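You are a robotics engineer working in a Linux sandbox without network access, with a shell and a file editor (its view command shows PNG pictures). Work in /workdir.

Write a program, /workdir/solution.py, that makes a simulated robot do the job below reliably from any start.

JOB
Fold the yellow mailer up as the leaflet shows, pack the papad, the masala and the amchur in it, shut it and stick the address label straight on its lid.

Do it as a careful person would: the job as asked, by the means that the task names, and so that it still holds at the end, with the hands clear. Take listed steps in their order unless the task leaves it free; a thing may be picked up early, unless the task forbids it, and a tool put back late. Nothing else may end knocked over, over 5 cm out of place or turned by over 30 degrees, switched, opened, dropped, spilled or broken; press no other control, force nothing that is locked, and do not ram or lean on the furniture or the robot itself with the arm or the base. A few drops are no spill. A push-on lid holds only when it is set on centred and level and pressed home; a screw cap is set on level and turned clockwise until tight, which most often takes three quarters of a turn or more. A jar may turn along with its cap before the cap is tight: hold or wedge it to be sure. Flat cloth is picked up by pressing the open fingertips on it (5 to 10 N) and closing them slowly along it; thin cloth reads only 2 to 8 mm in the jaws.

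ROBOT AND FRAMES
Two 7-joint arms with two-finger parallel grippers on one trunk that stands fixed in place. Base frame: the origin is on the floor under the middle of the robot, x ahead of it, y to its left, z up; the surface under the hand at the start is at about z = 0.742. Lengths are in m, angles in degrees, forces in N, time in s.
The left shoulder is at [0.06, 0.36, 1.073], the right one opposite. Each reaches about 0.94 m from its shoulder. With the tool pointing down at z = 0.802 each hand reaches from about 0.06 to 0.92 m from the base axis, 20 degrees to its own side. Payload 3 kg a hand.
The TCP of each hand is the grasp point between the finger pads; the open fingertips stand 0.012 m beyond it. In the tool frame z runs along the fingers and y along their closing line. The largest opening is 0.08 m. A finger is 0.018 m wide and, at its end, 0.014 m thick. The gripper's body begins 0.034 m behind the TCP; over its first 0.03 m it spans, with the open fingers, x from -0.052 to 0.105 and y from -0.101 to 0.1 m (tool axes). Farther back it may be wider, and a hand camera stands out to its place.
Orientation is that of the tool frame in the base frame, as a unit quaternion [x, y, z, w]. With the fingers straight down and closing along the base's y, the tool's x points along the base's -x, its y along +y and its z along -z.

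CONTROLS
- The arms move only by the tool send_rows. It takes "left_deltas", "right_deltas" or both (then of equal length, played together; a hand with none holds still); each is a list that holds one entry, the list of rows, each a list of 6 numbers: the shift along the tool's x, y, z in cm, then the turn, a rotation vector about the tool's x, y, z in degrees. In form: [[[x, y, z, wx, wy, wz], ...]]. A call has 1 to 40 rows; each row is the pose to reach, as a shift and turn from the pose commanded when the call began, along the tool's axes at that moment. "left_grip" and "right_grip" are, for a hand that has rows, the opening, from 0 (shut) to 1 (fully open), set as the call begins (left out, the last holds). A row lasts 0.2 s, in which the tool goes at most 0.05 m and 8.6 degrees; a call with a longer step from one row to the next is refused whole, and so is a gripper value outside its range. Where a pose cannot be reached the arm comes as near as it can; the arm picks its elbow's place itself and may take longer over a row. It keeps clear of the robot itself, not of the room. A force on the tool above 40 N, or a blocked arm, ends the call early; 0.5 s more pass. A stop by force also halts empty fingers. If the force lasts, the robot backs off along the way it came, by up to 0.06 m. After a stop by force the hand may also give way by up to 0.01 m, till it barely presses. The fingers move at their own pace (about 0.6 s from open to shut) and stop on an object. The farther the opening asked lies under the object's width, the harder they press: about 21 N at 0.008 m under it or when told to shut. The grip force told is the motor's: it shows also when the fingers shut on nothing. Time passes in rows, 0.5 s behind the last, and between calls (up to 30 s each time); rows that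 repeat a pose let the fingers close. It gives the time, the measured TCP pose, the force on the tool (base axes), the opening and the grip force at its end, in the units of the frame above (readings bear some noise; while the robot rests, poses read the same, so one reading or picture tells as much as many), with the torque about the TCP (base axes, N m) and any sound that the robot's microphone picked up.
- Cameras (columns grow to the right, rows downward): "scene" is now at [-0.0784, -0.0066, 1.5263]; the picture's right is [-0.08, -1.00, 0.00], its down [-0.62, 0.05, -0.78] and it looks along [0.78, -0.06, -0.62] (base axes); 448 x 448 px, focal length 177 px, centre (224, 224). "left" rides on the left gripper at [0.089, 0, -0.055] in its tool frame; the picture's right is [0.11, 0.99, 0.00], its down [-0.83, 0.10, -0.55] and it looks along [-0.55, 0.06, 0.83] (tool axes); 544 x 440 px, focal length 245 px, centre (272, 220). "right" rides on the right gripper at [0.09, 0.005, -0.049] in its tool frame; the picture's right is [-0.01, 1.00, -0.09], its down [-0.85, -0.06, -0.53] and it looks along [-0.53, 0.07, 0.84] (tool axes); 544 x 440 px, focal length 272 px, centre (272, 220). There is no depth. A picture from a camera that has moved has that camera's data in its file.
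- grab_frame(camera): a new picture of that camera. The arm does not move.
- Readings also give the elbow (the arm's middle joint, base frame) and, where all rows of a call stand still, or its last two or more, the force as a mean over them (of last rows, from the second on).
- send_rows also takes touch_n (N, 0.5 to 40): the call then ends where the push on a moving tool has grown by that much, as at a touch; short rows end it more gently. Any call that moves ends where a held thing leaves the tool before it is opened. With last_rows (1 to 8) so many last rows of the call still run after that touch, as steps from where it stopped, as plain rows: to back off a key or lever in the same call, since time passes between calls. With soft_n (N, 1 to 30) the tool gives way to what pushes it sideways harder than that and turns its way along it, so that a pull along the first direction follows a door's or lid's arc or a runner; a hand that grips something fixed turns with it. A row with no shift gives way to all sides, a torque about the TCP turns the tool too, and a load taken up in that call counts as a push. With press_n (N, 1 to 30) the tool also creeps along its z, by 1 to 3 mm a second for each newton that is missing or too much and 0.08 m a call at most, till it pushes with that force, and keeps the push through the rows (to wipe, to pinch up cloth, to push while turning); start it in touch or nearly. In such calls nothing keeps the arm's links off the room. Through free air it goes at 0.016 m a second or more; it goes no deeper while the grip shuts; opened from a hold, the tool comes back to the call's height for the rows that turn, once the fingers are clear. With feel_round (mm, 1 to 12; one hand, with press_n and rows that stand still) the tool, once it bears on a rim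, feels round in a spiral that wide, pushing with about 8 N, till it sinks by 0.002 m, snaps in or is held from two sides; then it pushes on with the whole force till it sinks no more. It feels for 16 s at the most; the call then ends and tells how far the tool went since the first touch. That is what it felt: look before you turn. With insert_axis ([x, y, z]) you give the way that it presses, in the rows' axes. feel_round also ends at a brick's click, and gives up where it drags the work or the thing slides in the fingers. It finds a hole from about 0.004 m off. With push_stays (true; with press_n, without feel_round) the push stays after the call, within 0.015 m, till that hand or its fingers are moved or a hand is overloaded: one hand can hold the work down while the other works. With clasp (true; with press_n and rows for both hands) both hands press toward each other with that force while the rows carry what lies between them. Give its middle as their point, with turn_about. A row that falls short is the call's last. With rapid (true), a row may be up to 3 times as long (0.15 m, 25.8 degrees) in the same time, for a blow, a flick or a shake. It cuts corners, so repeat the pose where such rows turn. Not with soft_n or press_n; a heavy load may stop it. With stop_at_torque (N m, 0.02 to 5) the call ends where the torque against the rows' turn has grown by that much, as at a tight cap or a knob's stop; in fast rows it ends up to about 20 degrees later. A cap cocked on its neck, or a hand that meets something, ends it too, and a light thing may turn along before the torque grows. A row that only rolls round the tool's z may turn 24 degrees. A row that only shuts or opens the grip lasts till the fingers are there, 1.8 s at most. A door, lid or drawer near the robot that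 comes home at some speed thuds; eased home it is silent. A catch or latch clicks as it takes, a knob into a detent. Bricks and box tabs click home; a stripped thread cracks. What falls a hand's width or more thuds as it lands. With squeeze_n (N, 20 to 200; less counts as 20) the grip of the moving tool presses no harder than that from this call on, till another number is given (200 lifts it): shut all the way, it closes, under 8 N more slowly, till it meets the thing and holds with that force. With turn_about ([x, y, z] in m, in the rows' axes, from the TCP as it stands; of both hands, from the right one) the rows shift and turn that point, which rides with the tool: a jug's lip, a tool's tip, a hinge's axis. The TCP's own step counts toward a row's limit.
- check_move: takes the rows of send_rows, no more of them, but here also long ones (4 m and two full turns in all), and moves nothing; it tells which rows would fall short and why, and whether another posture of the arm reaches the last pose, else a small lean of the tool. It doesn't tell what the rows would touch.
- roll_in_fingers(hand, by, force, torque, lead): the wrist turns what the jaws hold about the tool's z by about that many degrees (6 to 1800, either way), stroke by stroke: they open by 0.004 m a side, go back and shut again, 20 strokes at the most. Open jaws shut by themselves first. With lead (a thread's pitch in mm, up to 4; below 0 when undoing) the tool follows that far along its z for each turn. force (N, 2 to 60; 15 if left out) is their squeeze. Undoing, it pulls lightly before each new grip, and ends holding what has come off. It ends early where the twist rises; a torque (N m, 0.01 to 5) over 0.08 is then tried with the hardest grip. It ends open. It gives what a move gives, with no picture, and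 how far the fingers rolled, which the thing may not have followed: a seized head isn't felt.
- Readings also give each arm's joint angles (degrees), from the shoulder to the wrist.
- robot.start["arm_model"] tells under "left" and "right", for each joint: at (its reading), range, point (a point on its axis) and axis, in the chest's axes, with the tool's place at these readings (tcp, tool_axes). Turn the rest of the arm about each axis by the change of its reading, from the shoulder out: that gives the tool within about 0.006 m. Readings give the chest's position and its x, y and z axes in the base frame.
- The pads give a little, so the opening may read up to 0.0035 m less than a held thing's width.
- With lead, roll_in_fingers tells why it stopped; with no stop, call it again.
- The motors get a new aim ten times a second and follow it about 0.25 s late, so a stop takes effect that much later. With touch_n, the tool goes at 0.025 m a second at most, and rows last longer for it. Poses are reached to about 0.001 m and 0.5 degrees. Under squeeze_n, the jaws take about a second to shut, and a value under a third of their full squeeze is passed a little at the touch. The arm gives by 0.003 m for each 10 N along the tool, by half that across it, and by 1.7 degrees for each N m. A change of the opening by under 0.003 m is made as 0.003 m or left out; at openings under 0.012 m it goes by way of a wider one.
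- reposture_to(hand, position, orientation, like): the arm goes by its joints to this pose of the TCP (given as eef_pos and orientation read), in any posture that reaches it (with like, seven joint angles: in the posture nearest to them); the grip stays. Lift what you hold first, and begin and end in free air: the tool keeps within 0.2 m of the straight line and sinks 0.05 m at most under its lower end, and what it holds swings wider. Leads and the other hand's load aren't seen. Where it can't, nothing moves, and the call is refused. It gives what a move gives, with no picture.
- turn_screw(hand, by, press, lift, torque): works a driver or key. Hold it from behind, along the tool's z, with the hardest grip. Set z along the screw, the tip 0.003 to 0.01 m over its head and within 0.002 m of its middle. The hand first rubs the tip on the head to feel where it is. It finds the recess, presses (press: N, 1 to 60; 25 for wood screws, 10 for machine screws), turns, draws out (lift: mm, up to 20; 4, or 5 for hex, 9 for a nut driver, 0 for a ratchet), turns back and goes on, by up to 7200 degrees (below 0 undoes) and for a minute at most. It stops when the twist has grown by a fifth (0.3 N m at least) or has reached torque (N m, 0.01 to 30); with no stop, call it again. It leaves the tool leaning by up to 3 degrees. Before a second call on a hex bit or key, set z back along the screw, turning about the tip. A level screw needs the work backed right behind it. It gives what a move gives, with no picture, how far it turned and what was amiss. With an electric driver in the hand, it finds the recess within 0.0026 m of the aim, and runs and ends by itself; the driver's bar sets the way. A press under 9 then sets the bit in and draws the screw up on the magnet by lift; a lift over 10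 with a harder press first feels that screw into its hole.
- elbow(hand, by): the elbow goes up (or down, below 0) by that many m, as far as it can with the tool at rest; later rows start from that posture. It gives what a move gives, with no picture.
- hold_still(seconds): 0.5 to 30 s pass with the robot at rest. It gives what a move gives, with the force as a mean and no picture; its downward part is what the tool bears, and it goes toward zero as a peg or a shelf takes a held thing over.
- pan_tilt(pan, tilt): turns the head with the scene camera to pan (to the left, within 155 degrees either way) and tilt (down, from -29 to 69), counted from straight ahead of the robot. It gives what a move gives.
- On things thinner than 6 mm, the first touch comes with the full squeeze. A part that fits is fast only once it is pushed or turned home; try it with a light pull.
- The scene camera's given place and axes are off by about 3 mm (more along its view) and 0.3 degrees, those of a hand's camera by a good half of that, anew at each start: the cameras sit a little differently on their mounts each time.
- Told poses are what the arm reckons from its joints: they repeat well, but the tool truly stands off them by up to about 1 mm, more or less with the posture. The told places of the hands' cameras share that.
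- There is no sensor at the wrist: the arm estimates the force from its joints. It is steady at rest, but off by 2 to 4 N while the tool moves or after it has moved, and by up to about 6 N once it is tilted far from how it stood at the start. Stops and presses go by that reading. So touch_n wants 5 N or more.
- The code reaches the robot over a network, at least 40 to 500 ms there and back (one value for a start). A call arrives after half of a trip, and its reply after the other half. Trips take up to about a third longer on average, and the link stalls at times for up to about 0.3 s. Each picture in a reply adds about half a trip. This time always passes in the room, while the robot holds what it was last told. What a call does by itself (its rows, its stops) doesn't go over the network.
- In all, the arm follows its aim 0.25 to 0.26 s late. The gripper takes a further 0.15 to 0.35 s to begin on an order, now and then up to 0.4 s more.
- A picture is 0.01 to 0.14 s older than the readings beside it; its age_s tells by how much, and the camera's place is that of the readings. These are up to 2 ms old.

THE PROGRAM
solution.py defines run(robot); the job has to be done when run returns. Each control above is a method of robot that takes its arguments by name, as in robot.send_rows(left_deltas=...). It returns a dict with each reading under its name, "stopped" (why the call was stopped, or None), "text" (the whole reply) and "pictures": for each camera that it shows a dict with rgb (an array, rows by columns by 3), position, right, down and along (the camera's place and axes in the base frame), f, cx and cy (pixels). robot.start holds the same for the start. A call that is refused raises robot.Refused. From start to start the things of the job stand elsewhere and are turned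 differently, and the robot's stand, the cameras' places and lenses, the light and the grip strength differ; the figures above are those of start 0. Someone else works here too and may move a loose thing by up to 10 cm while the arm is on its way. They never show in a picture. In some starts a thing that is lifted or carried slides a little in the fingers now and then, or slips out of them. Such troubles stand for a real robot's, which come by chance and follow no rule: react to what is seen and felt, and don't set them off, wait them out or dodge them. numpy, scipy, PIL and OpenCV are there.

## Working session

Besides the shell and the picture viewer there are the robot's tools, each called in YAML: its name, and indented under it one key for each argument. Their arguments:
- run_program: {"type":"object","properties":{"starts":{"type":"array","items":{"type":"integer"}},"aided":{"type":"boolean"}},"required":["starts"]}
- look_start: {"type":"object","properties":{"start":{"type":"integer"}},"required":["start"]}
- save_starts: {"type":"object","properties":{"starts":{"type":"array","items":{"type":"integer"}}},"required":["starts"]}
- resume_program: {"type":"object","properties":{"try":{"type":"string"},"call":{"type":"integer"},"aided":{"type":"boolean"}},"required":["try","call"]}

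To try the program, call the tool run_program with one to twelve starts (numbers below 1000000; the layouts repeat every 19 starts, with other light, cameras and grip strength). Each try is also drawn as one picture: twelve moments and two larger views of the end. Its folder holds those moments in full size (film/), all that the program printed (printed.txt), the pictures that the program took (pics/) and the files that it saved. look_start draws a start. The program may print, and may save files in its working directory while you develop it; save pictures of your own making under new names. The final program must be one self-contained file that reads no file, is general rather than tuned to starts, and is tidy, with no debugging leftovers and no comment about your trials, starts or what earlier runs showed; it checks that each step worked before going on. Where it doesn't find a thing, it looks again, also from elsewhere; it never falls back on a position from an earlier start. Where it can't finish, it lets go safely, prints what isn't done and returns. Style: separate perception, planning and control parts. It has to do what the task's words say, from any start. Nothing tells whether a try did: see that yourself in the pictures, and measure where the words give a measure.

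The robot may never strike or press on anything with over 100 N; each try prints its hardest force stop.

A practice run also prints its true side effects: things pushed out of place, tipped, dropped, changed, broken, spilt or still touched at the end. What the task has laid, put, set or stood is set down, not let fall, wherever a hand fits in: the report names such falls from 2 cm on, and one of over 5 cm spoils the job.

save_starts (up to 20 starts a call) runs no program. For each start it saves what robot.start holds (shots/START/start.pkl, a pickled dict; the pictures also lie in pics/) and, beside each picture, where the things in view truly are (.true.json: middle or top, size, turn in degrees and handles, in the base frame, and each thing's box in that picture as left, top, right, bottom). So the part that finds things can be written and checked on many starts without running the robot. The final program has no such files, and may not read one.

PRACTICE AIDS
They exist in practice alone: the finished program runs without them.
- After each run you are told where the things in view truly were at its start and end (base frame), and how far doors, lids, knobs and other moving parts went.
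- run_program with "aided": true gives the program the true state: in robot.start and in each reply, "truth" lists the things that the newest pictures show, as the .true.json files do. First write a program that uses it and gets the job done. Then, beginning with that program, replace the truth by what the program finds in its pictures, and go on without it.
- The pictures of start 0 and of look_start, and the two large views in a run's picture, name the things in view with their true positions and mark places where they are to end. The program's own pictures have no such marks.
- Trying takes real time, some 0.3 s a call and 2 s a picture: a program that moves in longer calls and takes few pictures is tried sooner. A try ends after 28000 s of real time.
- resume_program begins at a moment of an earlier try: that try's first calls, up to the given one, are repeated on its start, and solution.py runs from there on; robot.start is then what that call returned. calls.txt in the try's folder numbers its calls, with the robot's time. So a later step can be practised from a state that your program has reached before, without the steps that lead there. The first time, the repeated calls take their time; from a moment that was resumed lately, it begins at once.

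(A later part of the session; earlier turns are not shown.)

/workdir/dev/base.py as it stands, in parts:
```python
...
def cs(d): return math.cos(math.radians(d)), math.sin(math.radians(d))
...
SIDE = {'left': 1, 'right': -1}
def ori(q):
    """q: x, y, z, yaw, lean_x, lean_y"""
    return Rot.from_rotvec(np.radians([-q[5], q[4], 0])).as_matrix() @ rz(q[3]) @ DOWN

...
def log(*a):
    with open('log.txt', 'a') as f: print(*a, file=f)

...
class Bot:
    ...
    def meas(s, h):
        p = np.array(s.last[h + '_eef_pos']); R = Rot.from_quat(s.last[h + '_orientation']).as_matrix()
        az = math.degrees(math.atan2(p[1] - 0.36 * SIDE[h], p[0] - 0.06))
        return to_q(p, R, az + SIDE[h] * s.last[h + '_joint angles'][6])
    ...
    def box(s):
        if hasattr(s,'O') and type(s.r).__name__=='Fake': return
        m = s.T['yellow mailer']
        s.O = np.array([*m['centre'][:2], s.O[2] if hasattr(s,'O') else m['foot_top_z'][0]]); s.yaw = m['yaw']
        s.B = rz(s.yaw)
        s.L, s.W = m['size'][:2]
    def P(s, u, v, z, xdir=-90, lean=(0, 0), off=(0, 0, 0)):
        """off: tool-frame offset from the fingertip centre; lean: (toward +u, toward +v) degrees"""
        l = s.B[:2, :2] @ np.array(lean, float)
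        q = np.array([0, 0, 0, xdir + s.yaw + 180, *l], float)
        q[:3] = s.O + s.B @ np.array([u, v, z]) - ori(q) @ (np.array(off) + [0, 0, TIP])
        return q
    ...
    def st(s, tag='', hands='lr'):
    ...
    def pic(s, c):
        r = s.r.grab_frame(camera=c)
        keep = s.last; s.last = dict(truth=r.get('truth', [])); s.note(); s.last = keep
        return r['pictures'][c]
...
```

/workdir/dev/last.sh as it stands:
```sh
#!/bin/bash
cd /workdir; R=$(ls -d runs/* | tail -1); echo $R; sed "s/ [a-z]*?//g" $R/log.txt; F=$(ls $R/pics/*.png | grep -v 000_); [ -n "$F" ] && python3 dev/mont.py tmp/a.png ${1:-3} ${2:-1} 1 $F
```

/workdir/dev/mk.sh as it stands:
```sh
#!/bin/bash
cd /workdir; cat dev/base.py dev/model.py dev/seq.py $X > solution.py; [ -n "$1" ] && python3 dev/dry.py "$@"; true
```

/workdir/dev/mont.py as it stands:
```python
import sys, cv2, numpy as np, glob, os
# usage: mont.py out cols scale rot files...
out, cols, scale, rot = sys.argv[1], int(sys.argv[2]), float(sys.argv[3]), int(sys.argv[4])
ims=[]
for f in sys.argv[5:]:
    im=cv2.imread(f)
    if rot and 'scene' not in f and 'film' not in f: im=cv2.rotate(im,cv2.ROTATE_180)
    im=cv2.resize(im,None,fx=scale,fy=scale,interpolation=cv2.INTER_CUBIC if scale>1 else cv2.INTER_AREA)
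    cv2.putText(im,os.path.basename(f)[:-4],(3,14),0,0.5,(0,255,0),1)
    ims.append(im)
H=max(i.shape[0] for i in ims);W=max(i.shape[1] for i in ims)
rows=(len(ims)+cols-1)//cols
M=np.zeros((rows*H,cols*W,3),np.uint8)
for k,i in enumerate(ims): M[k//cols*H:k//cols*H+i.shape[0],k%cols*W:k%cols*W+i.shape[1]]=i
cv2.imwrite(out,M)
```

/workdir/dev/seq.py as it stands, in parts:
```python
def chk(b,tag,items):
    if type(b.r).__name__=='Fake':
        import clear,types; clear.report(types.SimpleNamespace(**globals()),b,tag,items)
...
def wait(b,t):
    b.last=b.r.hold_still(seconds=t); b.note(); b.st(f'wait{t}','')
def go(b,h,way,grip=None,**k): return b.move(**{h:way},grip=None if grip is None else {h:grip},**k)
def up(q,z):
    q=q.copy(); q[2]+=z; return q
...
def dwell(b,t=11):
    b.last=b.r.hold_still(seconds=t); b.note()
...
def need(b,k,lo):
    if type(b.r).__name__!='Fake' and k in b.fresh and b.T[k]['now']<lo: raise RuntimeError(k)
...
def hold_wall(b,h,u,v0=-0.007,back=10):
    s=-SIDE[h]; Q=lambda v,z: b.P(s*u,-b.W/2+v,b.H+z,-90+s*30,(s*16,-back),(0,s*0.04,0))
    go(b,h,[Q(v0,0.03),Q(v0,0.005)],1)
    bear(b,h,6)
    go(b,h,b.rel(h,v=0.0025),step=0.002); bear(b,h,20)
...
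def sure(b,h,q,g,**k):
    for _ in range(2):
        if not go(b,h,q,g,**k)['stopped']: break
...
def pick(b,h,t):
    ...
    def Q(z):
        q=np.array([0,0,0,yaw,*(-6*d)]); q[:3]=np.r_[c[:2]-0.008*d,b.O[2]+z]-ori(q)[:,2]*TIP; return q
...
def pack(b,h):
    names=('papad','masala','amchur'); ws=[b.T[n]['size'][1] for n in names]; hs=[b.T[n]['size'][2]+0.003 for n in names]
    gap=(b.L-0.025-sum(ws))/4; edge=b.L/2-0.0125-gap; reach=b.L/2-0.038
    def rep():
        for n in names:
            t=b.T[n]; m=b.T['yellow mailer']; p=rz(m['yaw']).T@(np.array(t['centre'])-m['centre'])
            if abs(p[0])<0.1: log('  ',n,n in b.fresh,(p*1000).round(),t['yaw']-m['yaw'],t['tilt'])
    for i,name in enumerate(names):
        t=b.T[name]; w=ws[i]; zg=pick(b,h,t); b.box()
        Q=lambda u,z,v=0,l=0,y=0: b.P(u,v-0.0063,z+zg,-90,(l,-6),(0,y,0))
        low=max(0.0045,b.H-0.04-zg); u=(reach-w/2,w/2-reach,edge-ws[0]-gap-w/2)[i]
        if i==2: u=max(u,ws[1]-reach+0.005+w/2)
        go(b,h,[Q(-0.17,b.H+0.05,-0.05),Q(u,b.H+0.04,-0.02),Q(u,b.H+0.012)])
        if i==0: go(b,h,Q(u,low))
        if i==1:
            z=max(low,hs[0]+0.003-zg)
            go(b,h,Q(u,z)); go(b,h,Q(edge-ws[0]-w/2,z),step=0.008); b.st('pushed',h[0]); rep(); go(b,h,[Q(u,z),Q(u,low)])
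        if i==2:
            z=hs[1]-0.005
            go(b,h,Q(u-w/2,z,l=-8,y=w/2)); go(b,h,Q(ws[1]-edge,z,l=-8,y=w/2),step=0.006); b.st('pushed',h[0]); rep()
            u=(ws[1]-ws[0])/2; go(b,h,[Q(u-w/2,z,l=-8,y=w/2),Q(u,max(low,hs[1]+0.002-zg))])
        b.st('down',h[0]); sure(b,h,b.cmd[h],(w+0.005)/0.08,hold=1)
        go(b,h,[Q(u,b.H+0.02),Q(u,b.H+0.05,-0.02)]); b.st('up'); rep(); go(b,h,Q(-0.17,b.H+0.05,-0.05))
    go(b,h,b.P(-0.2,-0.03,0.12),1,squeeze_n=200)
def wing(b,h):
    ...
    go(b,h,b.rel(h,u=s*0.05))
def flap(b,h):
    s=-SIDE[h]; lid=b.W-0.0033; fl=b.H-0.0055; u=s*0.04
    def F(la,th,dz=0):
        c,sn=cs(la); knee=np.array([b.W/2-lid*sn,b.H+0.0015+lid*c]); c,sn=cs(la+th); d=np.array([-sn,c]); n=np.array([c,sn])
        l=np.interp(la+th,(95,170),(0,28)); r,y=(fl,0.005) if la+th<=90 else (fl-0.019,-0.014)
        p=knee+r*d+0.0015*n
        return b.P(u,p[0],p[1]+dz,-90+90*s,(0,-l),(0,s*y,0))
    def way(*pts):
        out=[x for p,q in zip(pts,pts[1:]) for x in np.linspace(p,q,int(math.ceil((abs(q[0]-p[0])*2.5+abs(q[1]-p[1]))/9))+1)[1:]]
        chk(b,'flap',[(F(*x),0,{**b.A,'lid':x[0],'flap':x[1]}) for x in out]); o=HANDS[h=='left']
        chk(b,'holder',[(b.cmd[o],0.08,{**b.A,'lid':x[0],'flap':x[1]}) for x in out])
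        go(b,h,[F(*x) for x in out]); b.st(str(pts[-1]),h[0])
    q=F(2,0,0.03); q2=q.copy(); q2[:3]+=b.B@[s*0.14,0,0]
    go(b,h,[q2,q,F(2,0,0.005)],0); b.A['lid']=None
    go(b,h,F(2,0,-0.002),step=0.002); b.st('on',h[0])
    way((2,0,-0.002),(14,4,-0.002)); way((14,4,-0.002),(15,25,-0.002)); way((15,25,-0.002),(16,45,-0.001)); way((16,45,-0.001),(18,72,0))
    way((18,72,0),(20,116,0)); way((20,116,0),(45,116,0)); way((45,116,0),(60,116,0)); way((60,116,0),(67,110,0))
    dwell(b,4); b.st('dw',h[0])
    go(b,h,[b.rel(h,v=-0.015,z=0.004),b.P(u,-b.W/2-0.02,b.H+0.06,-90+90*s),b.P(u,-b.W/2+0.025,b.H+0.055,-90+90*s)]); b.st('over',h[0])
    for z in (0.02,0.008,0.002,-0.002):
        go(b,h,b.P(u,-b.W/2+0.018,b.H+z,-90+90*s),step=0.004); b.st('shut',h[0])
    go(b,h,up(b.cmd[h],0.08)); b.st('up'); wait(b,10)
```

```bash
cd /workdir && sed -i 's|sed "s/ \[a-z\]\*?//g" $R/log.txt|sed -E "s/ [a-z]*\\?//g; s/ (${HIDE:-xx})=-?[0-9]+//g" $R/log.txt|' dev/last.sh && HIDE='[lr][fb]e|[lr][ito]' dev/last.sh 2 1
```

```text
runs/052_start3
  ## taken 
[3] grip l:-417.2,-48.3,7.8 F0.4,-0.5,1.2 w38 M0,0,1 y0 t0 | f=91 l=2
[6] down l:31.9,-5.8,16.3 F-0.4,0.2,-0.1 w38 M0,0,1 y0 t0 | b=89 f=91 l=2
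[8] up l:31.6,-26.0,114.9 F-0.7,0.4,0.3 w44 r:290.0,-20.6,118.8 F0.4,-1.2,2.5 w36 M0,0,1 y0 t0 | b=89 f=91 l=2
   papad True [31.  2. 11.] 90.0 0
[11] grip l:-443.8,135.8,8.3 F1.9,-0.5,0.8 w36 M0,0,1 y0 t0 | f=91 l=2
[15] pushed l:10.6,-5.9,25.6 F-0.7,1.4,0.0 w36 M5,1,1 y0 t0 | b=89 f=91 l=2
   papad True [42.  2. 11.] 90.0 0
   masala True [ 4.  2. 25.] 90.0 0
[16] down l:-31.4,-5.4,16.6 F0.3,-1.1,0.6 w36 M5,1,1 y0 t0 | b=89 f=91 l=2
[18] up l:-31.3,-25.7,114.3 F-0.9,0.1,0.0 w42 r:290.0,-20.6,118.8 F1.3,-1.5,1.4 w36 M1,-0,1 y-1 t0 | b=89 f=91 l=2
   papad True [43.  3. 11.] 91.0 0
   masala True [-35.   1.  11.] 91.0 0
[21] grip l:-348.4,100.7,9.3 F-0.9,1.3,1.6 w40 M1,-0,1 y-1 t0 |
[25] pushed l:-9.1,-6.1,30.0 F0.5,1.3,-1.2 w40 M0,0,1 y0 t0 | b=89 f=91 l=2
   papad True [43.  3. 11.] 91.0 0
   masala True [-48.   1.  11.] 89.0 0
   amchur True [-10.   2.  29.] -91.0 8
[26] down l:-0.3,-5.0,24.6 F0.6,-0.1,0.2 w40 M0,0,1 y0 t0 | b=89 f=91
[28] up l:-0.5,-25.9,116.3 F-0.1,-1.2,0.4 w46 r:289.4,-15.1,118.7 F2.7,-1.5,0.0 w36 M0,0,1 y0 t0 | b=89 f=91 l=2
   papad True [43.  3. 11.] 91.0 0
   masala True [-48.   1.  11.] 89.0 0
   amchur True [-1.  3. 11.] -90.0 0
[32] bear l:-68.7,-32.8,55.4 F-0.4,0.0,2.4 w80 M0,0,1 y0 t0 | b=89 f=91 l=2
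[33] bear l:-68.6,-33.0,53.8 F-1.0,0.5,3.6 w80 M0,0,1 y0 t0 | b=89 f=91 l=2
[34] bear l:-68.7,-32.9,53.0 F-2.7,0.2,8.6 w80 M0,0,1 y0 t0 | b=89 f=91 l=2
[36] bear l:-68.2,-30.9,53.0 F-4.9,-3.7,15.8 w80 M0,1,1 y0 t0 | b=89 f=91 l=2
[37] bear l:-67.9,-31.1,52.5 F-6.5,-2.9,19.9 w80 M0,1,1 y0 t0 | b=89 f=91 l=2
[39] wing32 r:157.4,39.7,76.6 F1.9,-0.9,-1.5 w80 M0,0,1 y0 t0 | f=91 rlw=20
[40] wing90 r:123.8,14.0,76.5 F2.8,0.8,1.4 w80 M0,0,1 y0 t0 | f=91 rlw=89
[41] wing138 r:94.0,17.2,76.6 F4.4,-1.6,1.8 w80 M0,0,1 y0 t0 | rlw=139
[43] rel M0,0,1 y0 t0 | f=91 rlw=82
[48] bear r:69.7,-34.4,55.0 F1.8,-1.7,1.8 w80 M0,0,1 y0 t0 | b=90 f=91 l=2 rlw=82
[49] bear r:69.6,-34.4,52.8 F0.5,-1.9,1.4 w80 M0,0,1 y0 t0 | b=90 f=91 l=2 rlw=82
[50] bear r:69.3,-34.3,51.6 F0.9,-3.5,2.9 w80 M0,0,1 y0 t0 | b=90 f=91 l=2 rlw=82
[51] bear r:69.2,-34.1,51.1 F0.8,-4.9,7.5 w80 M0,0,1 y0 t0 | b=90 f=91 l=2 rlw=82
[53] bear r:68.8,-32.2,50.7 F5.1,-6.5,15.9 w80 M0,2,1 y1 t0 | b=90 f=91 l=2 rlw=82
[54] bear r:68.6,-31.9,50.3 F6.0,-8.0,20.9 w80 M0,2,1 y1 t0 | b=90 f=91 l=2 rlw=82
[56] wing32 l:-155.9,41.1,77.5 F-2.3,4.6,-0.1 w80 M0,0,1 y0 t0 | f=91 llw=19 rlw=82
[57] wing90 l:-123.1,15.3,77.3 F0.6,2.8,0.7 w80 M0,0,1 y0 t0 | llw=90 rlw=82
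[58] wing138 l:-92.7,18.8,77.0 F-1.2,1.1,1.6 w80 M0,0,1 y0 t0 | llw=142
[60] rel M-1,0,1 y-1 t0 | f=91 llw=83 rlw=82
[65] bear l:-106.1,-35.6,56.3 F-0.3,-0.1,2.3 w80 M0,0,1 y0 t0 | b=90 f=91 llw=83 l=2 rlw=82
[66] bear l:-106.1,-35.7,54.2 F-0.1,0.0,2.5 w80 M0,0,1 y0 t0 | b=90 f=91 llw=83 l=2 rlw=82
[67] bear l:-105.9,-35.4,53.3 F-1.4,-0.2,6.3 w80 M0,0,1 y0 t0 | b=90 f=91 llw=83 l=2 rlw=82
[69] bear l:-105.4,-33.3,53.1 F-3.6,-4.0,15.1 w80 M1,1,1 y0 t0 | b=90 f=91 llw=83 l=2 rlw=82
[70] bear l:-105.5,-33.3,52.8 F-2.4,-2.6,18.8 w80 M1,1,1 y0 t0 | b=90 f=91 llw=83 l=2 rlw=82
[72] on r:40.9,54.1,208.9 F1.6,-0.0,1.9 w0 M0,0,1 y0 t0 | b=90 f=91 llw=83 l=2 rlw=82
[73] (14, 4, -0.002) r:40.8,19.2,204.2 F0.6,-0.3,1.9 w0 M0,0,1 y0 t0 | b=91 f=91 llw=83 l=12 rlw=82 tf=2
[74] (15, 25, -0.002) r:39.8,0.7,197.0 F1.4,0.6,8.5 w0 M0,0,1 y0 t0 | b=91 f=91 llw=83 l=19 rlw=82 tf=5
[75] (16, 45, -0.001) r:39.8,-14.8,187.4 F2.4,-5.5,14.7 w0 M0,0,1 y0 t0 | b=90 f=91 llw=83 l=26 rlw=82 tf=10
[76] (18, 72, 0) r:39.7,-25.5,158.7 F0.7,-3.5,8.1 w0 M-3,6,1 y4 t0 | f=91 llw=83 l=30 rlw=82 tf=47
[77] (20, 116, 0) r:39.7,-19.8,130.9 F0.7,-4.2,7.0 w0 M-3,6,1 y4 t0 | f=91 llw=83 l=27 rlw=82 tf=96
[78] (45, 116, 0) r:40.4,-43.9,95.6 F1.3,-0.7,3.1 w0 M-3,6,1 y4 t0 | f=91 llw=83 rlw=82 tf=73
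[79] (60, 116, 0) r:39.8,-52.3,72.0 F0.6,-0.5,4.1 w0 M-3,6,1 y4 t0 | f=91 llw=83 rlw=82 tf=86
[80] (67, 110, 0) r:40.2,-57.3,60.7 F1.6,0.5,4.0 w0 M-3,6,1 y4 t0 | f=91 llw=83 tf=91
[81] dw r:40.3,-57.3,60.7 F1.3,0.6,4.1 w0 M-3,6,1 y4 t0 | f=91 llw=83 tf=91
[82] over r:40.0,-28.5,112.4 F-0.5,0.1,3.2 w0 M-3,6,1 y4 t0 | f=91 llw=83 l=10 rlw=82 tf=80
STOP in row 8 (right hand): the force on the tool passed its limit at 40 N (the readings are from after the stop); the commanded pose is now the me
[83] shut r:39.9,-26.2,103.7 F4.0,1.0,2.7 w6 M-2,15,1 y5 t0 | f=91 llw=83 l=14 rlw=82 tf=82
STOP in row 9 (right hand): the force on the tool passed its limit at 41 N (the readings are from after the stop); the commanded pose is now the me
[84] shut r:37.4,-25.1,98.7 F1.3,0.0,5.5 w0 M-3,19,2 y6 t1 | f=91 llw=83 l=20 rlw=82 tf=80
STOP in row 7 (right hand): the force on the tool passed its limit at 42 N (the readings are from after the stop); the commanded pose is now the me
[85] shut r:36.6,-23.6,95.4 F1.6,-0.9,7.8 w0 M-3,22,3 y7 t2 | f=91 llw=83 rlw=82 tf=79
STOP in row 7 (right hand): the force on the tool passed its limit at 44 N (the readings are from after the stop); the commanded pose is now the me
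[86] shut r:36.4,-23.7,93.2 F1.4,-1.3,7.9 w0 M-4,25,3 y8 t2 | f=91 llw=83 rlw=82 tf=77
[87] up l:-105.5,-33.0,51.9 F0.6,0.4,0.9 w80 r:36.6,-24.0,171.8 F1.0,0.0,1.5 w0 M-4,25,1 y8 t0 | f=91 llw=83 l=16 rlw=82 tf=52
[88] wait10 M-4,25,1 y8 t0 | f=91 llw=83 l=16 rlw=82 tf=52
```

```bash
cd /workdir && python3 - <<'EOF'
s=open('dev/seq.py').read()
new='''def flap(b,h):
    s=-SIDE[h]; lid=b.W-0.0033; fl=b.H-0.0055; u=s*0.025
    def F(la,th,dz=0):
        c,sn=cs(la); knee=np.array([b.W/2-lid*sn,b.H+0.0015+lid*c]); c,sn=cs(la+th); d=np.array([-sn,c]); n=np.array([c,sn])
        l=np.interp(la+th,(95,160),(0,15)); r,y=(fl,0.002) if la+th<=90 else (fl-0.016,-0.014)
        p=knee+r*d+0.0015*n
        return b.P(u,p[0],p[1]+dz,-90+90*s,(0,-l),(0,s*y,0))
    def way(*pts):
        out=[x for p,q in zip(pts,pts[1:]) for x in np.linspace(p,q,int(math.ceil((abs(q[0]-p[0])*2+abs(q[1]-p[1]))/10))+1)[1:]]
        chk(b,'flap',[(F(*x),0,{**b.A,'lid':x[0],'flap':x[1]}) for x in out])
        go(b,h,[F(*x) for x in out]); b.st(str(pts[-1]),h[0])
    q=F(2,0,0.03); q2=q.copy(); q2[:3]+=b.B@[s*0.14,0,0]
    go(b,h,[q2,q,F(2,0,0.005)],0); b.A['lid']=None
    go(b,h,F(2,0,-0.003),step=0.002); b.st('on',h[0])
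    way((2,0,-0.003),(15,4,-0.004)); way((15,4,-0.004),(12,25,-0.004),(5,50,-0.004)); way((5,50,-0.004),(12,78,-0.002))
    way((12,78,-0.002),(28,133,0)); dwell(b,9); b.st('dw',h[0]); way((28,133,0),(20,80,0),(18,60,0.015))
def tuck(b,h):
    s=-SIDE[h]; lid=b.W-0.0033; u=0
    def K(la,d=0.03,l=None,dv=0,dz=0):
        c,sn=cs(la)
        return b.P(u,b.W/2-lid*sn+dv,b.H+0.0015+lid*c+dz,-90+90*s,(0,-np.interp(la,(18,68),(-5,27))),(0,0,-d))
    go(b,h,[K(18,-0.02,dv=-0.005),K(18,0.004,dv=-0.005)],0.85); b.st('above',h[0])
    go(b,h,K(20,0.02),step=0.004); b.st('d20',h[0])
    go(b,h,K(24,0.03),0.04/0.08,step=0.002,hold=2); b.st('knee',h[0])
    for p in (range(28,49,4),range(52,61,4),(64,67)):
        chk(b,'tuck',[(K(a),0.04,{**b.A,'lid':a,'flap':120}) for a in p])
        go(b,h,[K(a) for a in p]); b.st(f'l{p[-1]}',h[0])
    R=lambda l,v,z: b.P(u,-b.W/2+v,b.H+z,-90+90*s,(0,-l),(0,s*0.02,0))
    for x in ((22,0.006,0.004),(12,-0.001,0.003),(4,-0.002,0.003),(0,-0.002,0.001)):
        sure(b,h,R(*x),None,step=0.003,turn=3); b.st(str(x),h[0])
    go(b,h,R(0,0,0.03)); b.st('up',h[0]); sure(b,h,b.cmd[h],0)
    for z in (0.008,0.002,-0.002):
        go(b,h,b.P(u,-b.W/2+0.02,b.H+z,-90+90*s),step=0.004); b.st('shut',h[0])
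    go(b,h,up(b.cmd[h],0.08)); b.st('up'); wait(b,20)
'''
s=s[:s.index('def flap')]+new
open('dev/seq.py','w').write(s)
EOF
cat > dev/x.py <<'EOF'
def run(robot):
    b = Bot(robot); b.box(); b.H=0.056; b.O[2]=0.7377; P=b.P
    b.A.update({'front':90,'back':90,'lid':2,'wing+':82,'wing-':82}); b.A.update({k+n:90 for k in ('outer','top','inner','front ear','back ear') for n in '+-'})
    b.box(); hold_wall(b,'left',b.L/2-0.022,-0.005,14); b.box(); flap(b,'right')
    go(b,'left',[up(b.cmd['left'],0.025),P(-0.25,-0.07,0.1,-150)]); b.st('free'); b.box()
    tuck(b,'right'); b.pic('left'); b.pic('right')
EOF
X=dev/x.py dev/mk.sh 3 runs/052_start3 63
```

```text
call 5 flap+12: 101 ('pilot', 'body') row 21/22 r/f+/flap 4@21;
flap 3 f+/flap 0@2; f-/flap 1@2
flap 7 f+/flap -1@4; f-/flap -1@4
flap 5 f+/flap -1@4; f-/flap -1@3
flap 9 f+/flap -0@0; f-/flap -1@1
flap 10 f-/flap -0@1; f+/flap 2@6
tuck 6 f-/lid -1@5; f+/flap -1@0
tuck 3 f-/lid -1@2; f+/flap 4@0
tuck 2 f+/front 1@1; f-/lid -1@0; f+/flap 7@0
time 82 calls 28
```

resume_program:
  try: "runs/052_start3"
  call: 207
  aided: true

```text
start 3: the program ran to its end; ended at 651 s after 40 calls; force stops 9, the hardest at 48 N; side effects: parcel lid is still touched; parcel flap is still touched; picture: runs/053_start3/film.png
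truly, at the start (base frame, m): yellow mailer middle [0.543, 0.049, 0.739], turned -89.0 degrees; papad middle [0.458, 0.416, 0.747], turned 4.0 degrees; yellow mailer inside top [0.547, 0.049, 0.74], turned -89.0 degrees; masala middle [0.639, 0.458, 0.747], turned 0.0 degrees; amchur middle [0.612, 0.359, 0.747], turned 178.0 degrees; address label middle [0.703, -0.347, 0.813], turned -51.0 degrees; yellow mailer right inner wall middle [0.546, -0.129, 0.739], turned to -0.0 degrees (shut 90.0, open 0.0); yellow mailer right wall top middle [0.546, -0.098, 0.739], turned to -0.0 degrees (shut 90.0, open 0.0); yellow mailer right outer wall middle [0.545, -0.067, 0.739], turned to -0.0 degrees (shut 90.0, open 0.0); yellow mailer right back ear middle [0.624, -0.058, 0.739], turned to 0.0 degrees (shut 90.0, open 0.0); yellow mailer right front ear middle [0.466, -0.06, 0.739], turned to -0.0 degrees (shut 90.0, open 0.0); yellow mailer right lid wing middle [0.705, -0.046, 0.739], turned to 0.0 degrees (shut 90.0, open 0.0); yellow mailer back wall middle [0.624, 0.05, 0.739], turned to -0.0 degrees (shut 90.0, open 0.0); yellow mailer front wall middle [0.463, 0.048, 0.739], turned to 0.0 degrees (shut 90.0, open 0.0); yellow mailer lid middle [0.703, 0.052, 0.739], turned to -0.0 degrees (shut 90.0, open 0.0); label feeder middle [0.738, -0.319, 0.775], turned -51.0 degrees
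truly, at the end (base frame, m): yellow mailer middle [0.411, -0.04, 0.808], turned -74.0 degrees; papad middle [0.495, 0.124, 0.747], turned 1.0 degrees; yellow mailer inside top [0.415, -0.039, 0.807], turned -74.0 degrees; masala middle [0.639, 0.458, 0.747], turned 0.0 degrees; amchur middle [0.612, 0.359, 0.747], turned 178.0 degrees; address label middle [0.703, -0.347, 0.813], turned -51.0 degrees; yellow mailer lid middle [0.508, -0.013, 0.865], turned to 10.6 degrees (shut 90.0, open 0.0); yellow mailer tuck flap middle [0.508, -0.013, 0.906], turned to 126.6 degrees (shut 90.0, open 0.0); yellow mailer back wall middle [0.468, -0.024, 0.798], turned to 89.3 degrees (shut 90.0, open 0.0); yellow mailer left lid wing middle [0.482, 0.081, 0.865], turned to -1.4 degrees (shut 90.0, open 0.0); yellow mailer right lid wing middle [0.534, -0.107, 0.865], turned to 0.5 degrees (shut 90.0, open 0.0); yellow mailer left wall top middle [0.421, 0.051, 0.853], turned to 85.1 degrees (shut 90.0, open 0.0); yellow mailer right wall top middle [0.467, -0.113, 0.852], turned to 93.3 degrees (shut 90.0, open 0.0); yellow mailer left inner wall middle [0.407, 0.043, 0.832], turned to 94.1 degrees (shut 90.0, open 0.0); yellow mailer front wall middle [0.387, -0.047, 0.862], turned to 90.6 degrees (shut 90.0, open 0.0); yellow mailer right inner wall middle [0.45, -0.114, 0.83], turned to 86.0 degrees (shut 90.0, open 0.0)
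truly, parts that move: yellow mailer right inner wall turns from 90 (shut) to 0 (open) degrees: -0 at the start, -0 to 86 on the way, 86 at the end; yellow mailer right wall top turns from 90 (shut) to 0 (open) degrees: -0 at the start, -0 to 93.6 on the way, 93.3 at the end; yellow mailer right outer wall turns from 90 (shut) to 0 (open) degrees: -0 at the start, -0 to 89.5 on the way, 89.5 at the end; yellow mailer right back ear turns from 90 (shut) to 0 (open) degrees: 0 at the start, 0 to 0 on the way, 0 at the end; yellow mailer right front ear turns from 90 (shut) to 0 (open) degrees: -0 at the start, -0 to 89.5 on the way, 89.5 at the end; yellow mailer right lid wing turns from 90 (shut) to 0 (open) degrees: 0 at the start, 0 to 0.5 on the way, 0.5 at the end; yellow mailer back wall turns from 90 (shut) to 0 (open) degrees: -0 at the start, -0 to 91.4 on the way, 89.3 at the end; yellow mailer front wall turns from 90 (shut) to 0 (open) degrees: 0 at the start, 0 to 91.4 on the way, 90.6 at the end
```

```bash
cd /workdir && HIDE='[lr][fb]e|[lr][ito]|f|b' dev/last.sh 2 1
```

```text
runs/053_start3
[2] bear l:-99.2,-38.4,55.0 F0.0,0.5,1.8 w80 M0,0,1 y0 t0 | l=3
[3] bear l:-99.3,-38.4,52.0 F-0.6,0.3,2.5 w80 M0,0,1 y0 t0 | l=3
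[4] bear l:-99.3,-38.7,50.2 F-1.1,0.8,3.1 w80 M0,0,1 y0 t0 | l=3
[5] bear l:-99.1,-38.2,49.4 F-2.3,0.4,6.3 w80 M0,0,1 y0 t0 | l=3
[7] bear l:-98.8,-35.8,48.6 F-3.2,-2.0,13.3 w80 M1,2,1 y0 t0 | l=3
[8] bear l:-98.7,-35.7,48.4 F-4.5,-2.4,17.8 w80 M1,2,1 y0 t0 | l=3
[10] on r:24.9,51.9,208.4 F1.4,-1.1,4.8 w0 M0,0,1 y0 t0 | l=2
[11] (15, 4, -0.004) r:24.8,14.0,202.6 F0.5,-1.0,9.3 w0 M0,0,1 y0 t0 | l=14 tf=3
[12] (5, 50, -0.004) r:24.6,6.0,194.5 F1.1,-4.4,16.4 w0 M0,0,1 y0 t0 | l=16 tf=22
[13] (12, 78, -0.002) r:24.5,-17.0,157.9 F0.9,-1.9,5.4 w0 M0,0,1 y0 t0 | l=14 tf=75
[14] (28, 133, 0) r:24.5,-21.6,113.1 F1.3,0.2,7.3 w0 M0,0,1 y0 t0 | l=21 tf=128
[15] dw r:24.6,-21.6,112.7 F1.1,0.6,6.8 w0 M1,-0,1 y0 t0 | l=21 tf=128
[16] (18, 60, 0.015) r:25.0,-25.5,181.8 F1.7,0.6,1.8 w0 M1,-0,1 y0 t0 | l=9 tf=76
[17] free l:-249.1,-70.5,99.9 F1.8,0.1,-1.2 w80 r:25.1,-25.1,181.6 F0.8,0.6,1.9 w0 M0,0,1 y0 t0 | l=9 tf=76
[18] above r:0.5,16.8,150.3 F0.5,0.2,1.7 w68 M0,0,1 y0 t0 | l=9 tf=76
[19] d20 r:0.8,16.7,133.2 F-0.2,-1.6,3.4 w68 M0,0,1 y0 t0 | l=9 tf=76
[20] knee r:-0.0,12.0,123.7 F1.0,-0.3,6.7 w41 M-0,-11,1 y0 t0 | l=8 tf=82
[21] l48 r:-0.6,-11.4,105.8 F3.4,2.9,19.5 w42 M0,-17,1 y-1 t0 | l=25 tf=89
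[22] l60 r:-0.8,-20.0,94.5 F2.8,-1.9,28.8 w43 M0,-18,1 y-1 t0 | l=36 tf=89
[23] l67 r:-1.0,-23.3,88.3 F5.8,-5.2,35.7 w44 M0,-18,2 y-1 t1 | llw=-5 l=43 tf=89
STOP in row 2 (right hand): the force on the tool passed its limit at 40 N (the readings are from after the stop); the commanded pose is now the me
STOP in row 10 (right hand): the force on the tool passed its limit at 41 N (the readings are from after the stop); the commanded pose is now the m
[25] (22, 0.006, 0.004) r:-4.2,-19.2,96.6 F1.4,-2.1,6.0 w42 M-3,-25,1 y0 t0 | l=31 tf=100
STOP in row 9 (right hand): the force on the tool passed its limit at 44 N (the readings are from after the stop); the commanded pose is now the me
STOP in row 9 (right hand): the force on the tool passed its limit at 42 N (the readings are from after the stop); the commanded pose is now the me
[27] (12, -0.001, 0.003) r:-4.8,-23.0,100.3 F2.5,-2.5,8.6 w39 M-3,-33,3 y0 t2 | l=28 tf=98
STOP in row 8 (right hand): the force on the tool passed its limit at 41 N (the readings are from after the stop); the commanded pose is now the me
STOP in row 9 (right hand): the force on the tool passed its limit at 40 N (the readings are from after the stop); the commanded pose is now the me
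[29] (4, -0.002, 0.003) r:-6.4,-19.1,104.6 F1.3,-1.1,10.2 w38 M-4,-36,4 y0 t3 | l=24 tf=99
STOP in row 9 (right hand): the force on the tool passed its limit at 42 N (the readings are from after the stop); the commanded pose is now the me
STOP in row 11 (right hand): the force on the tool passed its limit at 43 N (the readings are from after the stop); the commanded pose is now the m
[31] (0, -0.002, 0.001) r:-7.6,-15.1,107.6 F1.4,0.5,13.7 w37 M-6,-39,5 y0 t5 | l=20 tf=100
STOP in row 3 (right hand): the force on the tool passed its limit at 48 N (the readings are from after the stop); the commanded pose is now the me
[32] up r:-7.3,-21.6,110.5 F1.3,0.3,7.5 w37 M-6,-52,7 y0 t7 | l=16 tf=100
[34] shut r:-0.5,-31.9,67.1 F0.5,6.0,11.3 w22 M-1,-148,46 y-1 t59 | l=23 tf=137
[35] shut r:-0.5,-36.7,58.5 F0.8,-3.1,9.9 w22 M0,-155,43 y-1 t61 | l=25 tf=137
[36] shut r:-0.6,-36.5,57.5 F-1.1,-1.7,17.6 w22 M0,-155,43 y-1 t61 | l=25 tf=137
[37] up l:-248.9,-70.6,99.8 F2.7,0.6,-0.6 w80 r:0.5,-34.1,131.0 F1.2,1.4,2.0 w23 M1,-137,70 y-1 t38 | l=11 tf=127
[38] wait20 M0,-136,70 y0 t38 | l=11 tf=127
```

```bash
cd /workdir && head -3 runs/052_start3/calls.txt; sed -n '205,208p' runs/052_start3/calls.txt; tail -2 runs/052_start3/calls.txt; diff <(head -207 runs/052_start3/calls.txt) <(head -207 runs/053_start3/calls.txt) | head -8;  sed -n '147,151p' runs/053_start3/calls.txt; head -c 600 runs/053_start3/raw.jsonl; grep -o '"taken.\{200\}' runs/052_start3/raw.jsonl | head -2
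```

```text
1 2.5 s send_rows
2 6.7 s send_rows
3 8.4 s send_rows
205 536.5 s send_rows
206 539.6 s send_rows
207 541.6 s send_rows
208 544.6 s send_rows
234 605.1 s grab_frame
235 605.6 s grab_frame
149,158c149,158
< 149 404.4 s send_rows
< 150 406.2 s send_rows
< 151 407.8 s send_rows
< 152 410.3 s send_rows
< 153 412.9 s send_rows
< 154 417.9 s send_rows
< 155 420.7 s send_rows
147 397.3 s send_rows
148 399.2 s send_rows
149 403.1 s send_rows
150 404.9 s send_rows
151 406.6 s send_rows
{"stopped": null, "time": 543.9, "left_eef_pos": [0.4005, 0.2801, 0.8814], "left_orientation": [-0.045, 0.999, 0.001, 0.004], "left_force": [-0.5, 0.9, -0.4], "left_ft_torque": [0.03, -0.11, 0.0], "left_gripper_width": 0.08, "left_finger_force": 0.0, "left_joint angles": [17.1, -11.0, -4.3, 165.5, -2.4, 25.2, 20.2], "left_elbow": [0.081, 0.3599, 1.399], "right_eef_pos": [0.5286, -0.2397, 0.8495], "right_orientation": [-0.044, 0.999, 0.003, -0.004], "right_force": [1.2, 0.0, 2.6], "right_ft_torque": [-0.1, 0.18, 0.1], "right_gripper_width": 0.08, "right_finger_force": 0.0, "right_joint angles":"taken": "", "truth": [{"name": "yellow mailer", "centre": [0.535, 0.003, 0.739], "size": [0.177, 0.106, 0.003], "yaw": -85.0, "tilt": 0, "foot_top_z": [0.737, 0.74]}, {"name": "papad", "centre": [0.458, 0.
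```

View /workdir/runs/053_start3/film.png

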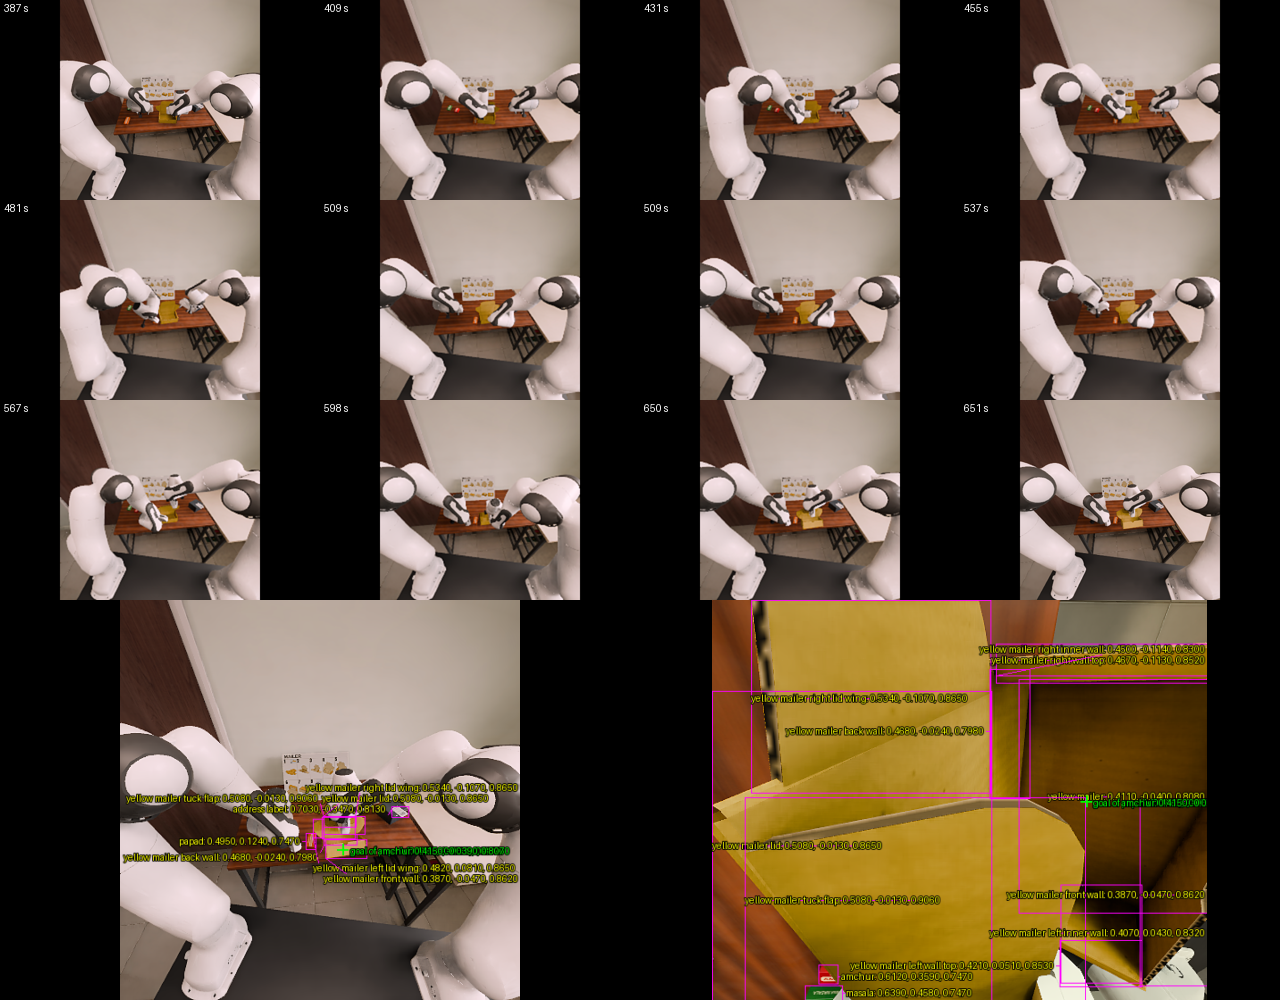

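```bash
cd /workdir && python3 - <<'EOF'
s=open('dev/seq.py').read()
new='''def tuck(b,h):
    s=-SIDE[h]; lid=b.W-0.0033; u=0
    def K(la,th,w=0.04,dz=0,r=0.032):
        c,sn=cs(la); knee=np.array([b.W/2-lid*sn,b.H+0.0015+lid*c]); c,sn=cs(la+th)
        p=knee+r*np.array([-sn,c])+0.0015*np.array([c,sn])
        return b.P(u,p[0],p[1]+dz,-90+90*s,(0,-np.interp(la,(25,65),(0,25))),(0,s*w/2,0))
    go(b,h,[K(9,76,0.056,0.02),K(9,76,0.056,0.003)],0.7); b.st('above',h[0])
    go(b,h,[K(9+k*0.25,76+k,0.056) for k in range(5,45,6)]); b.st('in',h[0])
    go(b,h,K(23,120),0.04/0.08,step=0.002,hold=2); b.st('knee',h[0]); need(b,'tuck flap',105)
    for p in (range(28,49,4),range(52,61,4),(63,66)):
        chk(b,'tuck',[(K(a,120),0.04,{**b.A,'lid':a,'flap':120}) for a in p])
        go(b,h,[K(a,120) for a in p]); b.st(f'l{p[-1]}',h[0])
    R=lambda l,v,z: b.P(u,-b.W/2+v,b.H+z,-90+90*s,(0,-l),(0,s*0.02,0))
    for x in ((22,0.006,0.004),(12,-0.001,0.003),(4,-0.002,0.003),(0,-0.002,0.001)):
        sure(b,h,R(*x),None,step=0.003,turn=3); b.st(str(x),h[0])
        if b.last['stopped']: raise RuntimeError
    go(b,h,R(0,0,0.03)); b.st('up',h[0]); sure(b,h,b.cmd[h],0)
    for z in (0.008,0.002,-0.002):
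        go(b,h,b.P(u,-b.W/2+0.02,b.H+z,-90+90*s),step=0.004); b.st('shut',h[0])
    go(b,h,up(b.cmd[h],0.08)); b.st('up'); wait(b,20)
'''
s=s[:s.index('def tuck')]+new
open('dev/seq.py','w').write(s)
x=open('dev/x.py').read()
x=x.replace("    b.box(); hold_wall","    go(b,'left',P(-0.2,-0.08,0.1)); need(b,'left lid wing',70)\n    b.box(); hold_wall")
open('dev/x.py','w').write(x)
EOF
X=dev/x.py dev/mk.sh 3 runs/052_start3 62 | grep -v ^flap
```

```text
call 6 flap+12: 101 ('pilot', 'body') row 22/23 r/f+/flap 4@22;
tuck 6 f-/lid 3@5; f+/flap -0@3
tuck 3 f-/lid 2@2; f+/flap -0@2
tuck 2 f-/lid 0@1; f+/flap 0@1; f+/front 4@1
time 85 calls 29
```

resume_program:
  try: "runs/052_start3"
  call: 206
  aided: true

```text
start 3: the program crashed; ended at 543 s after 1 calls; force stops 1, the hardest at 40 N; side effects: none; picture: runs/054_start3/film.png
truly, at the start (base frame, m): yellow mailer middle [0.543, 0.049, 0.739], turned -89.0 degrees; papad middle [0.458, 0.416, 0.747], turned 4.0 degrees; yellow mailer inside top [0.547, 0.049, 0.74], turned -89.0 degrees; masala middle [0.639, 0.458, 0.747], turned 0.0 degrees; amchur middle [0.612, 0.359, 0.747], turned 178.0 degrees; address label middle [0.703, -0.347, 0.813], turned -51.0 degrees; yellow mailer right inner wall middle [0.546, -0.129, 0.739], turned to -0.0 degrees (shut 90.0, open 0.0); yellow mailer right wall top middle [0.546, -0.098, 0.739], turned to -0.0 degrees (shut 90.0, open 0.0); yellow mailer right outer wall middle [0.545, -0.067, 0.739], turned to -0.0 degrees (shut 90.0, open 0.0); yellow mailer right back ear middle [0.624, -0.058, 0.739], turned to 0.0 degrees (shut 90.0, open 0.0); yellow mailer right front ear middle [0.466, -0.06, 0.739], turned to -0.0 degrees (shut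 90.0, open 0.0); yellow mailer right lid wing middle [0.705, -0.046, 0.739], turned to 0.0 degrees (shut 90.0, open 0.0); yellow mailer back wall middle [0.624, 0.05, 0.739], turned to -0.0 degrees (shut 90.0, open 0.0); yellow mailer front wall middle [0.463, 0.048, 0.739], turned to 0.0 degrees (shut 90.0, open 0.0); yellow mailer lid middle [0.703, 0.052, 0.739], turned to -0.0 degrees (shut 90.0, open 0.0); label feeder middle [0.738, -0.319, 0.775], turned -51.0 degrees
truly, at the end (base frame, m): yellow mailer middle [0.495, 0.035, 0.739], turned -91.0 degrees; papad middle [0.47, 0.223, 0.747], turned 5.0 degrees; yellow mailer inside top [0.5, 0.035, 0.74], turned -91.0 degrees; masala middle [0.639, 0.458, 0.747], turned 0.0 degrees; amchur middle [0.612, 0.359, 0.747], turned 178.0 degrees; address label middle [0.703, -0.347, 0.813], turned -51.0 degrees; yellow mailer left wall top middle [0.496, 0.12, 0.795], turned to 83.6 degrees (shut 90.0, open 0.0); yellow mailer left lid wing middle [0.535, 0.132, 0.844], turned to -1.3 degrees (shut 90.0, open 0.0); yellow mailer left outer wall middle [0.497, 0.124, 0.767], turned to 89.5 degrees (shut 90.0, open 0.0); yellow mailer left inner wall middle [0.496, 0.117, 0.768], turned to 95.7 degrees (shut 90.0, open 0.0); yellow mailer right lid wing middle [0.532, -0.063, 0.844], turned to -0.4 degrees (shut 90.0, open 0.0); yellow mailer right wall top middle [0.494, -0.05, 0.795], turned to 89.1 degrees (shut 90.0, open 0.0); yellow mailer right outer wall middle [0.494, -0.054, 0.767], turned to 89.5 degrees (shut 90.0, open 0.0); yellow mailer front wall middle [0.442, 0.036, 0.766], turned to 89.8 degrees (shut 90.0, open 0.0); yellow mailer tuck flap middle [0.509, 0.035, 0.915], turned to -0.0 degrees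 (shut 90.0, open 0.0); yellow mailer lid middle [0.533, 0.035, 0.843], turned to 19.5 degrees (shut 90.0, open 0.0)
truly, parts that move: yellow mailer right inner wall turns from 90 (shut) to 0 (open) degrees: -0 at the start, -0 to 90.2 on the way, 90.2 at the end; yellow mailer right wall top turns from 90 (shut) to 0 (open) degrees: -0 at the start, -0 to 93.6 on the way, 89.1 at the end; yellow mailer right outer wall turns from 90 (shut) to 0 (open) degrees: -0 at the start, -0 to 89.5 on the way, 89.5 at the end; yellow mailer right back ear turns from 90 (shut) to 0 (open) degrees: 0 at the start, 0 to 0 on the way, 0 at the end; yellow mailer right front ear turns from 90 (shut) to 0 (open) degrees: -0 at the start, -0 to 89.5 on the way, 89.4 at the end; yellow mailer right lid wing turns from 90 (shut) to 0 (open) degrees: 0 at the start, -0.4 to 12 on the way, -0.4 at the end; yellow mailer back wall turns from 90 (shut) to 0 (open) degrees: -0 at the start, -0 to 90.2 on the way, 89 at the end; yellow mailer front wall turns from 90 (shut) to 0 (open) degrees: 0 at the start, 0 to 90.8 on the way, 89.8 at the end
Traceback (most recent call last):
  File "solution.py", line 451, in run
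    go(b,'left',P(-0.2,-0.08,0.1)); need(b,'left lid wing',70)
                                    ~~~~^^^^^^^^^^^^^^^^^^^^^^
  File "solution.py", line 254, in need
    if type(b.r).__name__!='Fake' and k in b.fresh and b.T[k]['now']<lo: raise RuntimeError(k)
                                                                         ^^^^^^^^^^^^^^^^^^^^^
RuntimeError: left lid wing
```

```bash
cd /workdir && HIDE='[lr][fb]e|[lr][ito]|f|b' dev/last.sh 2 1 | grep -v bear
```

```text
runs/054_start3sed: can't read runs/054_start3/log.txt: No such file or directory
ls: cannot access 'runs/054_start3/pics/*.png': No such file or directory
```

```bash
cd /workdir && python3 - <<'EOF'
s=open('dev/seq.py').read()
s=s.replace("""        t=b.T[name]; w=ws[i]; zg=pick(b,h,t); b.box()
""","""        w=ws[i]
        for _ in range(4):
            zg=pick(b,h,b.T[name]); b.box()
            if not b.last['stopped']: go(b,h,b.P(-0.17,-0.056,b.H+0.05+zg,-90,(0,-6)))
            q=b.meas(h); log(name,'in hand',(ori(q).T@(b.T[name]['centre']-q[:3])*1000).round(),b.last[h+'_finger_force'])
            if not b.last['stopped']: break
            log(b.last['text'][:400]); go(b,h,up(b.cmd[h],0.03))
""").replace("go(b,h,[Q(-0.17,b.H+0.05,-0.05),Q(u,b.H+0.04,-0.02)","go(b,h,[Q(u,b.H+0.04,-0.02)")
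open('dev/seq.py','w').write(s)
EOF
cat > dev/x.py <<'EOF'
def run(robot):
    b = Bot(robot); b.box(); b.H=0.056; b.O[2]=0.7377; P=b.P
    b.A.update(front=90,back=90,lid=2); b.A.update({k+n:90 for k in ('outer','top','inner','front ear','back ear') for n in '+-'})
    go(b,'right',P(0.29,-0.02,0.12))
    pack(b,'left')
    b.box(); hold_wall(b,'left',0.035,-0.002,18); b.box(); wing(b,'right')
    go(b,'left',[up(b.cmd['left'],0.03),P(-0.24,-0.03,0.1)]); go(b,'right',P(0.2,-0.08,0.1))
    b.box(); hold_wall(b,'right',0.035,-0.002,18); b.box(); wing(b,'left')
    go(b,'right',[up(b.cmd['right'],0.03),P(0.24,-0.03,0.1)]); go(b,'left',P(-0.2,-0.08,0.1))
    b.box(); hold_wall(b,'left',b.L/2-0.022,-0.005,14); b.box(); flap(b,'right')
    go(b,'left',[up(b.cmd['left'],0.025),P(-0.25,-0.07,0.1,-150)]); b.st('free'); b.box()
    tuck(b,'right'); b.pic('left'); b.pic('right')
EOF
X=dev/x.py dev/mk.sh
```

```text
(no output)
```

resume_program:
  try: "runs/051_start3"
  call: 144
  aided: true

```text
start 3: the program ran to its end; ended at 643 s after 102 calls; force stops 1, the hardest at 40 N; side effects: none; picture: runs/055_start3/film.png
truly, at the start (base frame, m): yellow mailer middle [0.543, 0.049, 0.739], turned -89.0 degrees; papad middle [0.458, 0.416, 0.747], turned 4.0 degrees; yellow mailer inside top [0.547, 0.049, 0.74], turned -89.0 degrees; masala middle [0.639, 0.458, 0.747], turned 0.0 degrees; amchur middle [0.612, 0.359, 0.747], turned 178.0 degrees; address label middle [0.703, -0.347, 0.813], turned -51.0 degrees; yellow mailer right inner wall middle [0.546, -0.129, 0.739], turned to -0.0 degrees (shut 90.0, open 0.0); yellow mailer right wall top middle [0.546, -0.098, 0.739], turned to -0.0 degrees (shut 90.0, open 0.0); yellow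 mailer right outer wall middle [0.545, -0.067, 0.739], turned to -0.0 degrees (shut 90.0, open 0.0); yellow mailer right back ear middle [0.624, -0.058, 0.739], turned to 0.0 degrees (shut 90.0, open 0.0); yellow mailer right front ear middle [0.466, -0.06, 0.739], turned to -0.0 degrees (shut 90.0, open 0.0); yellow mailer right lid wing middle [0.705, -0.046, 0.739], turned to 0.0 degrees (shut 90.0, open 0.0); yellow mailer back wall middle [0.624, 0.05, 0.739], turned to -0.0 degrees (shut 90.0, open 0.0); yellow mailer front wall middle [0.463, 0.048, 0.739], turned to 0.0 degrees (shut 90.0, open 0.0); yellow mailer lid middle [0.703, 0.052, 0.739], turned to -0.0 degrees (shut 90.0, open 0.0); label feeder middle [0.738, -0.319, 0.775], turned -51.0 degrees
truly, at the end (base frame, m): yellow mailer middle [0.543, 0.003, 0.739], turned -87.0 degrees; papad middle [0.543, -0.04, 0.75], turned 3.0 degrees; amchur middle [0.541, 0.005, 0.75], turned -177.0 degrees; address label middle [0.703, -0.347, 0.813], turned -51.0 degrees; yellow mailer lid middle [0.547, 0.003, 0.807], turned to 76.3 degrees (shut 90.0, open 0.0); yellow mailer tuck flap middle [0.495, 0.0, 0.795], turned to 99.9 degrees (shut 90.0, open 0.0); yellow mailer front wall middle [0.491, 0.0, 0.766], turned to 90.4 degrees (shut 90.0, open 0.0); yellow mailer right wall top middle [0.548, -0.082, 0.794], turned to 93.2 degrees (shut 90.0, open 0.0); yellow mailer left wall top middle [0.539, 0.088, 0.794], turned to 93.1 degrees (shut 90.0, open 0.0); yellow mailer right lid wing middle [0.546, -0.075, 0.787], turned to 88.4 degrees (shut 90.0, open 0.0); yellow mailer left lid wing middle [0.537, 0.08, 0.787], turned to 88.4 degrees (shut 90.0, open 0.0); yellow mailer back wall middle [0.596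, 0.006, 0.767], turned to 89.8 degrees (shut 90.0, open 0.0); yellow mailer right inner wall middle [0.548, -0.079, 0.767], turned to 86.1 degrees (shut 90.0, open 0.0); yellow mailer right outer wall middle [0.548, -0.086, 0.767], turned to 89.5 degrees (shut 90.0, open 0.0); yellow mailer left outer wall middle [0.539, 0.091, 0.767], turned to 89.5 degrees (shut 90.0, open 0.0); label feeder middle [0.738, -0.319, 0.775], turned -51.0 degrees
truly, parts that move: yellow mailer right inner wall turns from 90 (shut) to 0 (open) degrees: -0 at the start, -0 to 86.1 on the way, 86.1 at the end; yellow mailer right wall top turns from 90 (shut) to 0 (open) degrees: -0 at the start, -0 to 95 on the way, 93.2 at the end; yellow mailer right outer wall turns from 90 (shut) to 0 (open) degrees: -0 at the start, -0 to 89.5 on the way, 89.5 at the end; yellow mailer right back ear turns from 90 (shut) to 0 (open) degrees: 0 at the start, 0 to 0 on the way, 0 at the end; yellow mailer right front ear turns from 90 (shut) to 0 (open) degrees: -0 at the start, -0 to 89.5 on the way, 89.5 at the end; yellow mailer right lid wing turns from 90 (shut) to 0 (open) degrees: 0 at the start, 0 to 140.5 on the way, 88.4 at the end; yellow mailer back wall turns from 90 (shut) to 0 (open) degrees: -0 at the start, -0 to 91.4 on the way, 89.8 at the end; yellow mailer front wall turns from 90 (shut) to 0 (open) degrees: 0 at the start, 0 to 91.4 on the way, 90.4 at the end
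```

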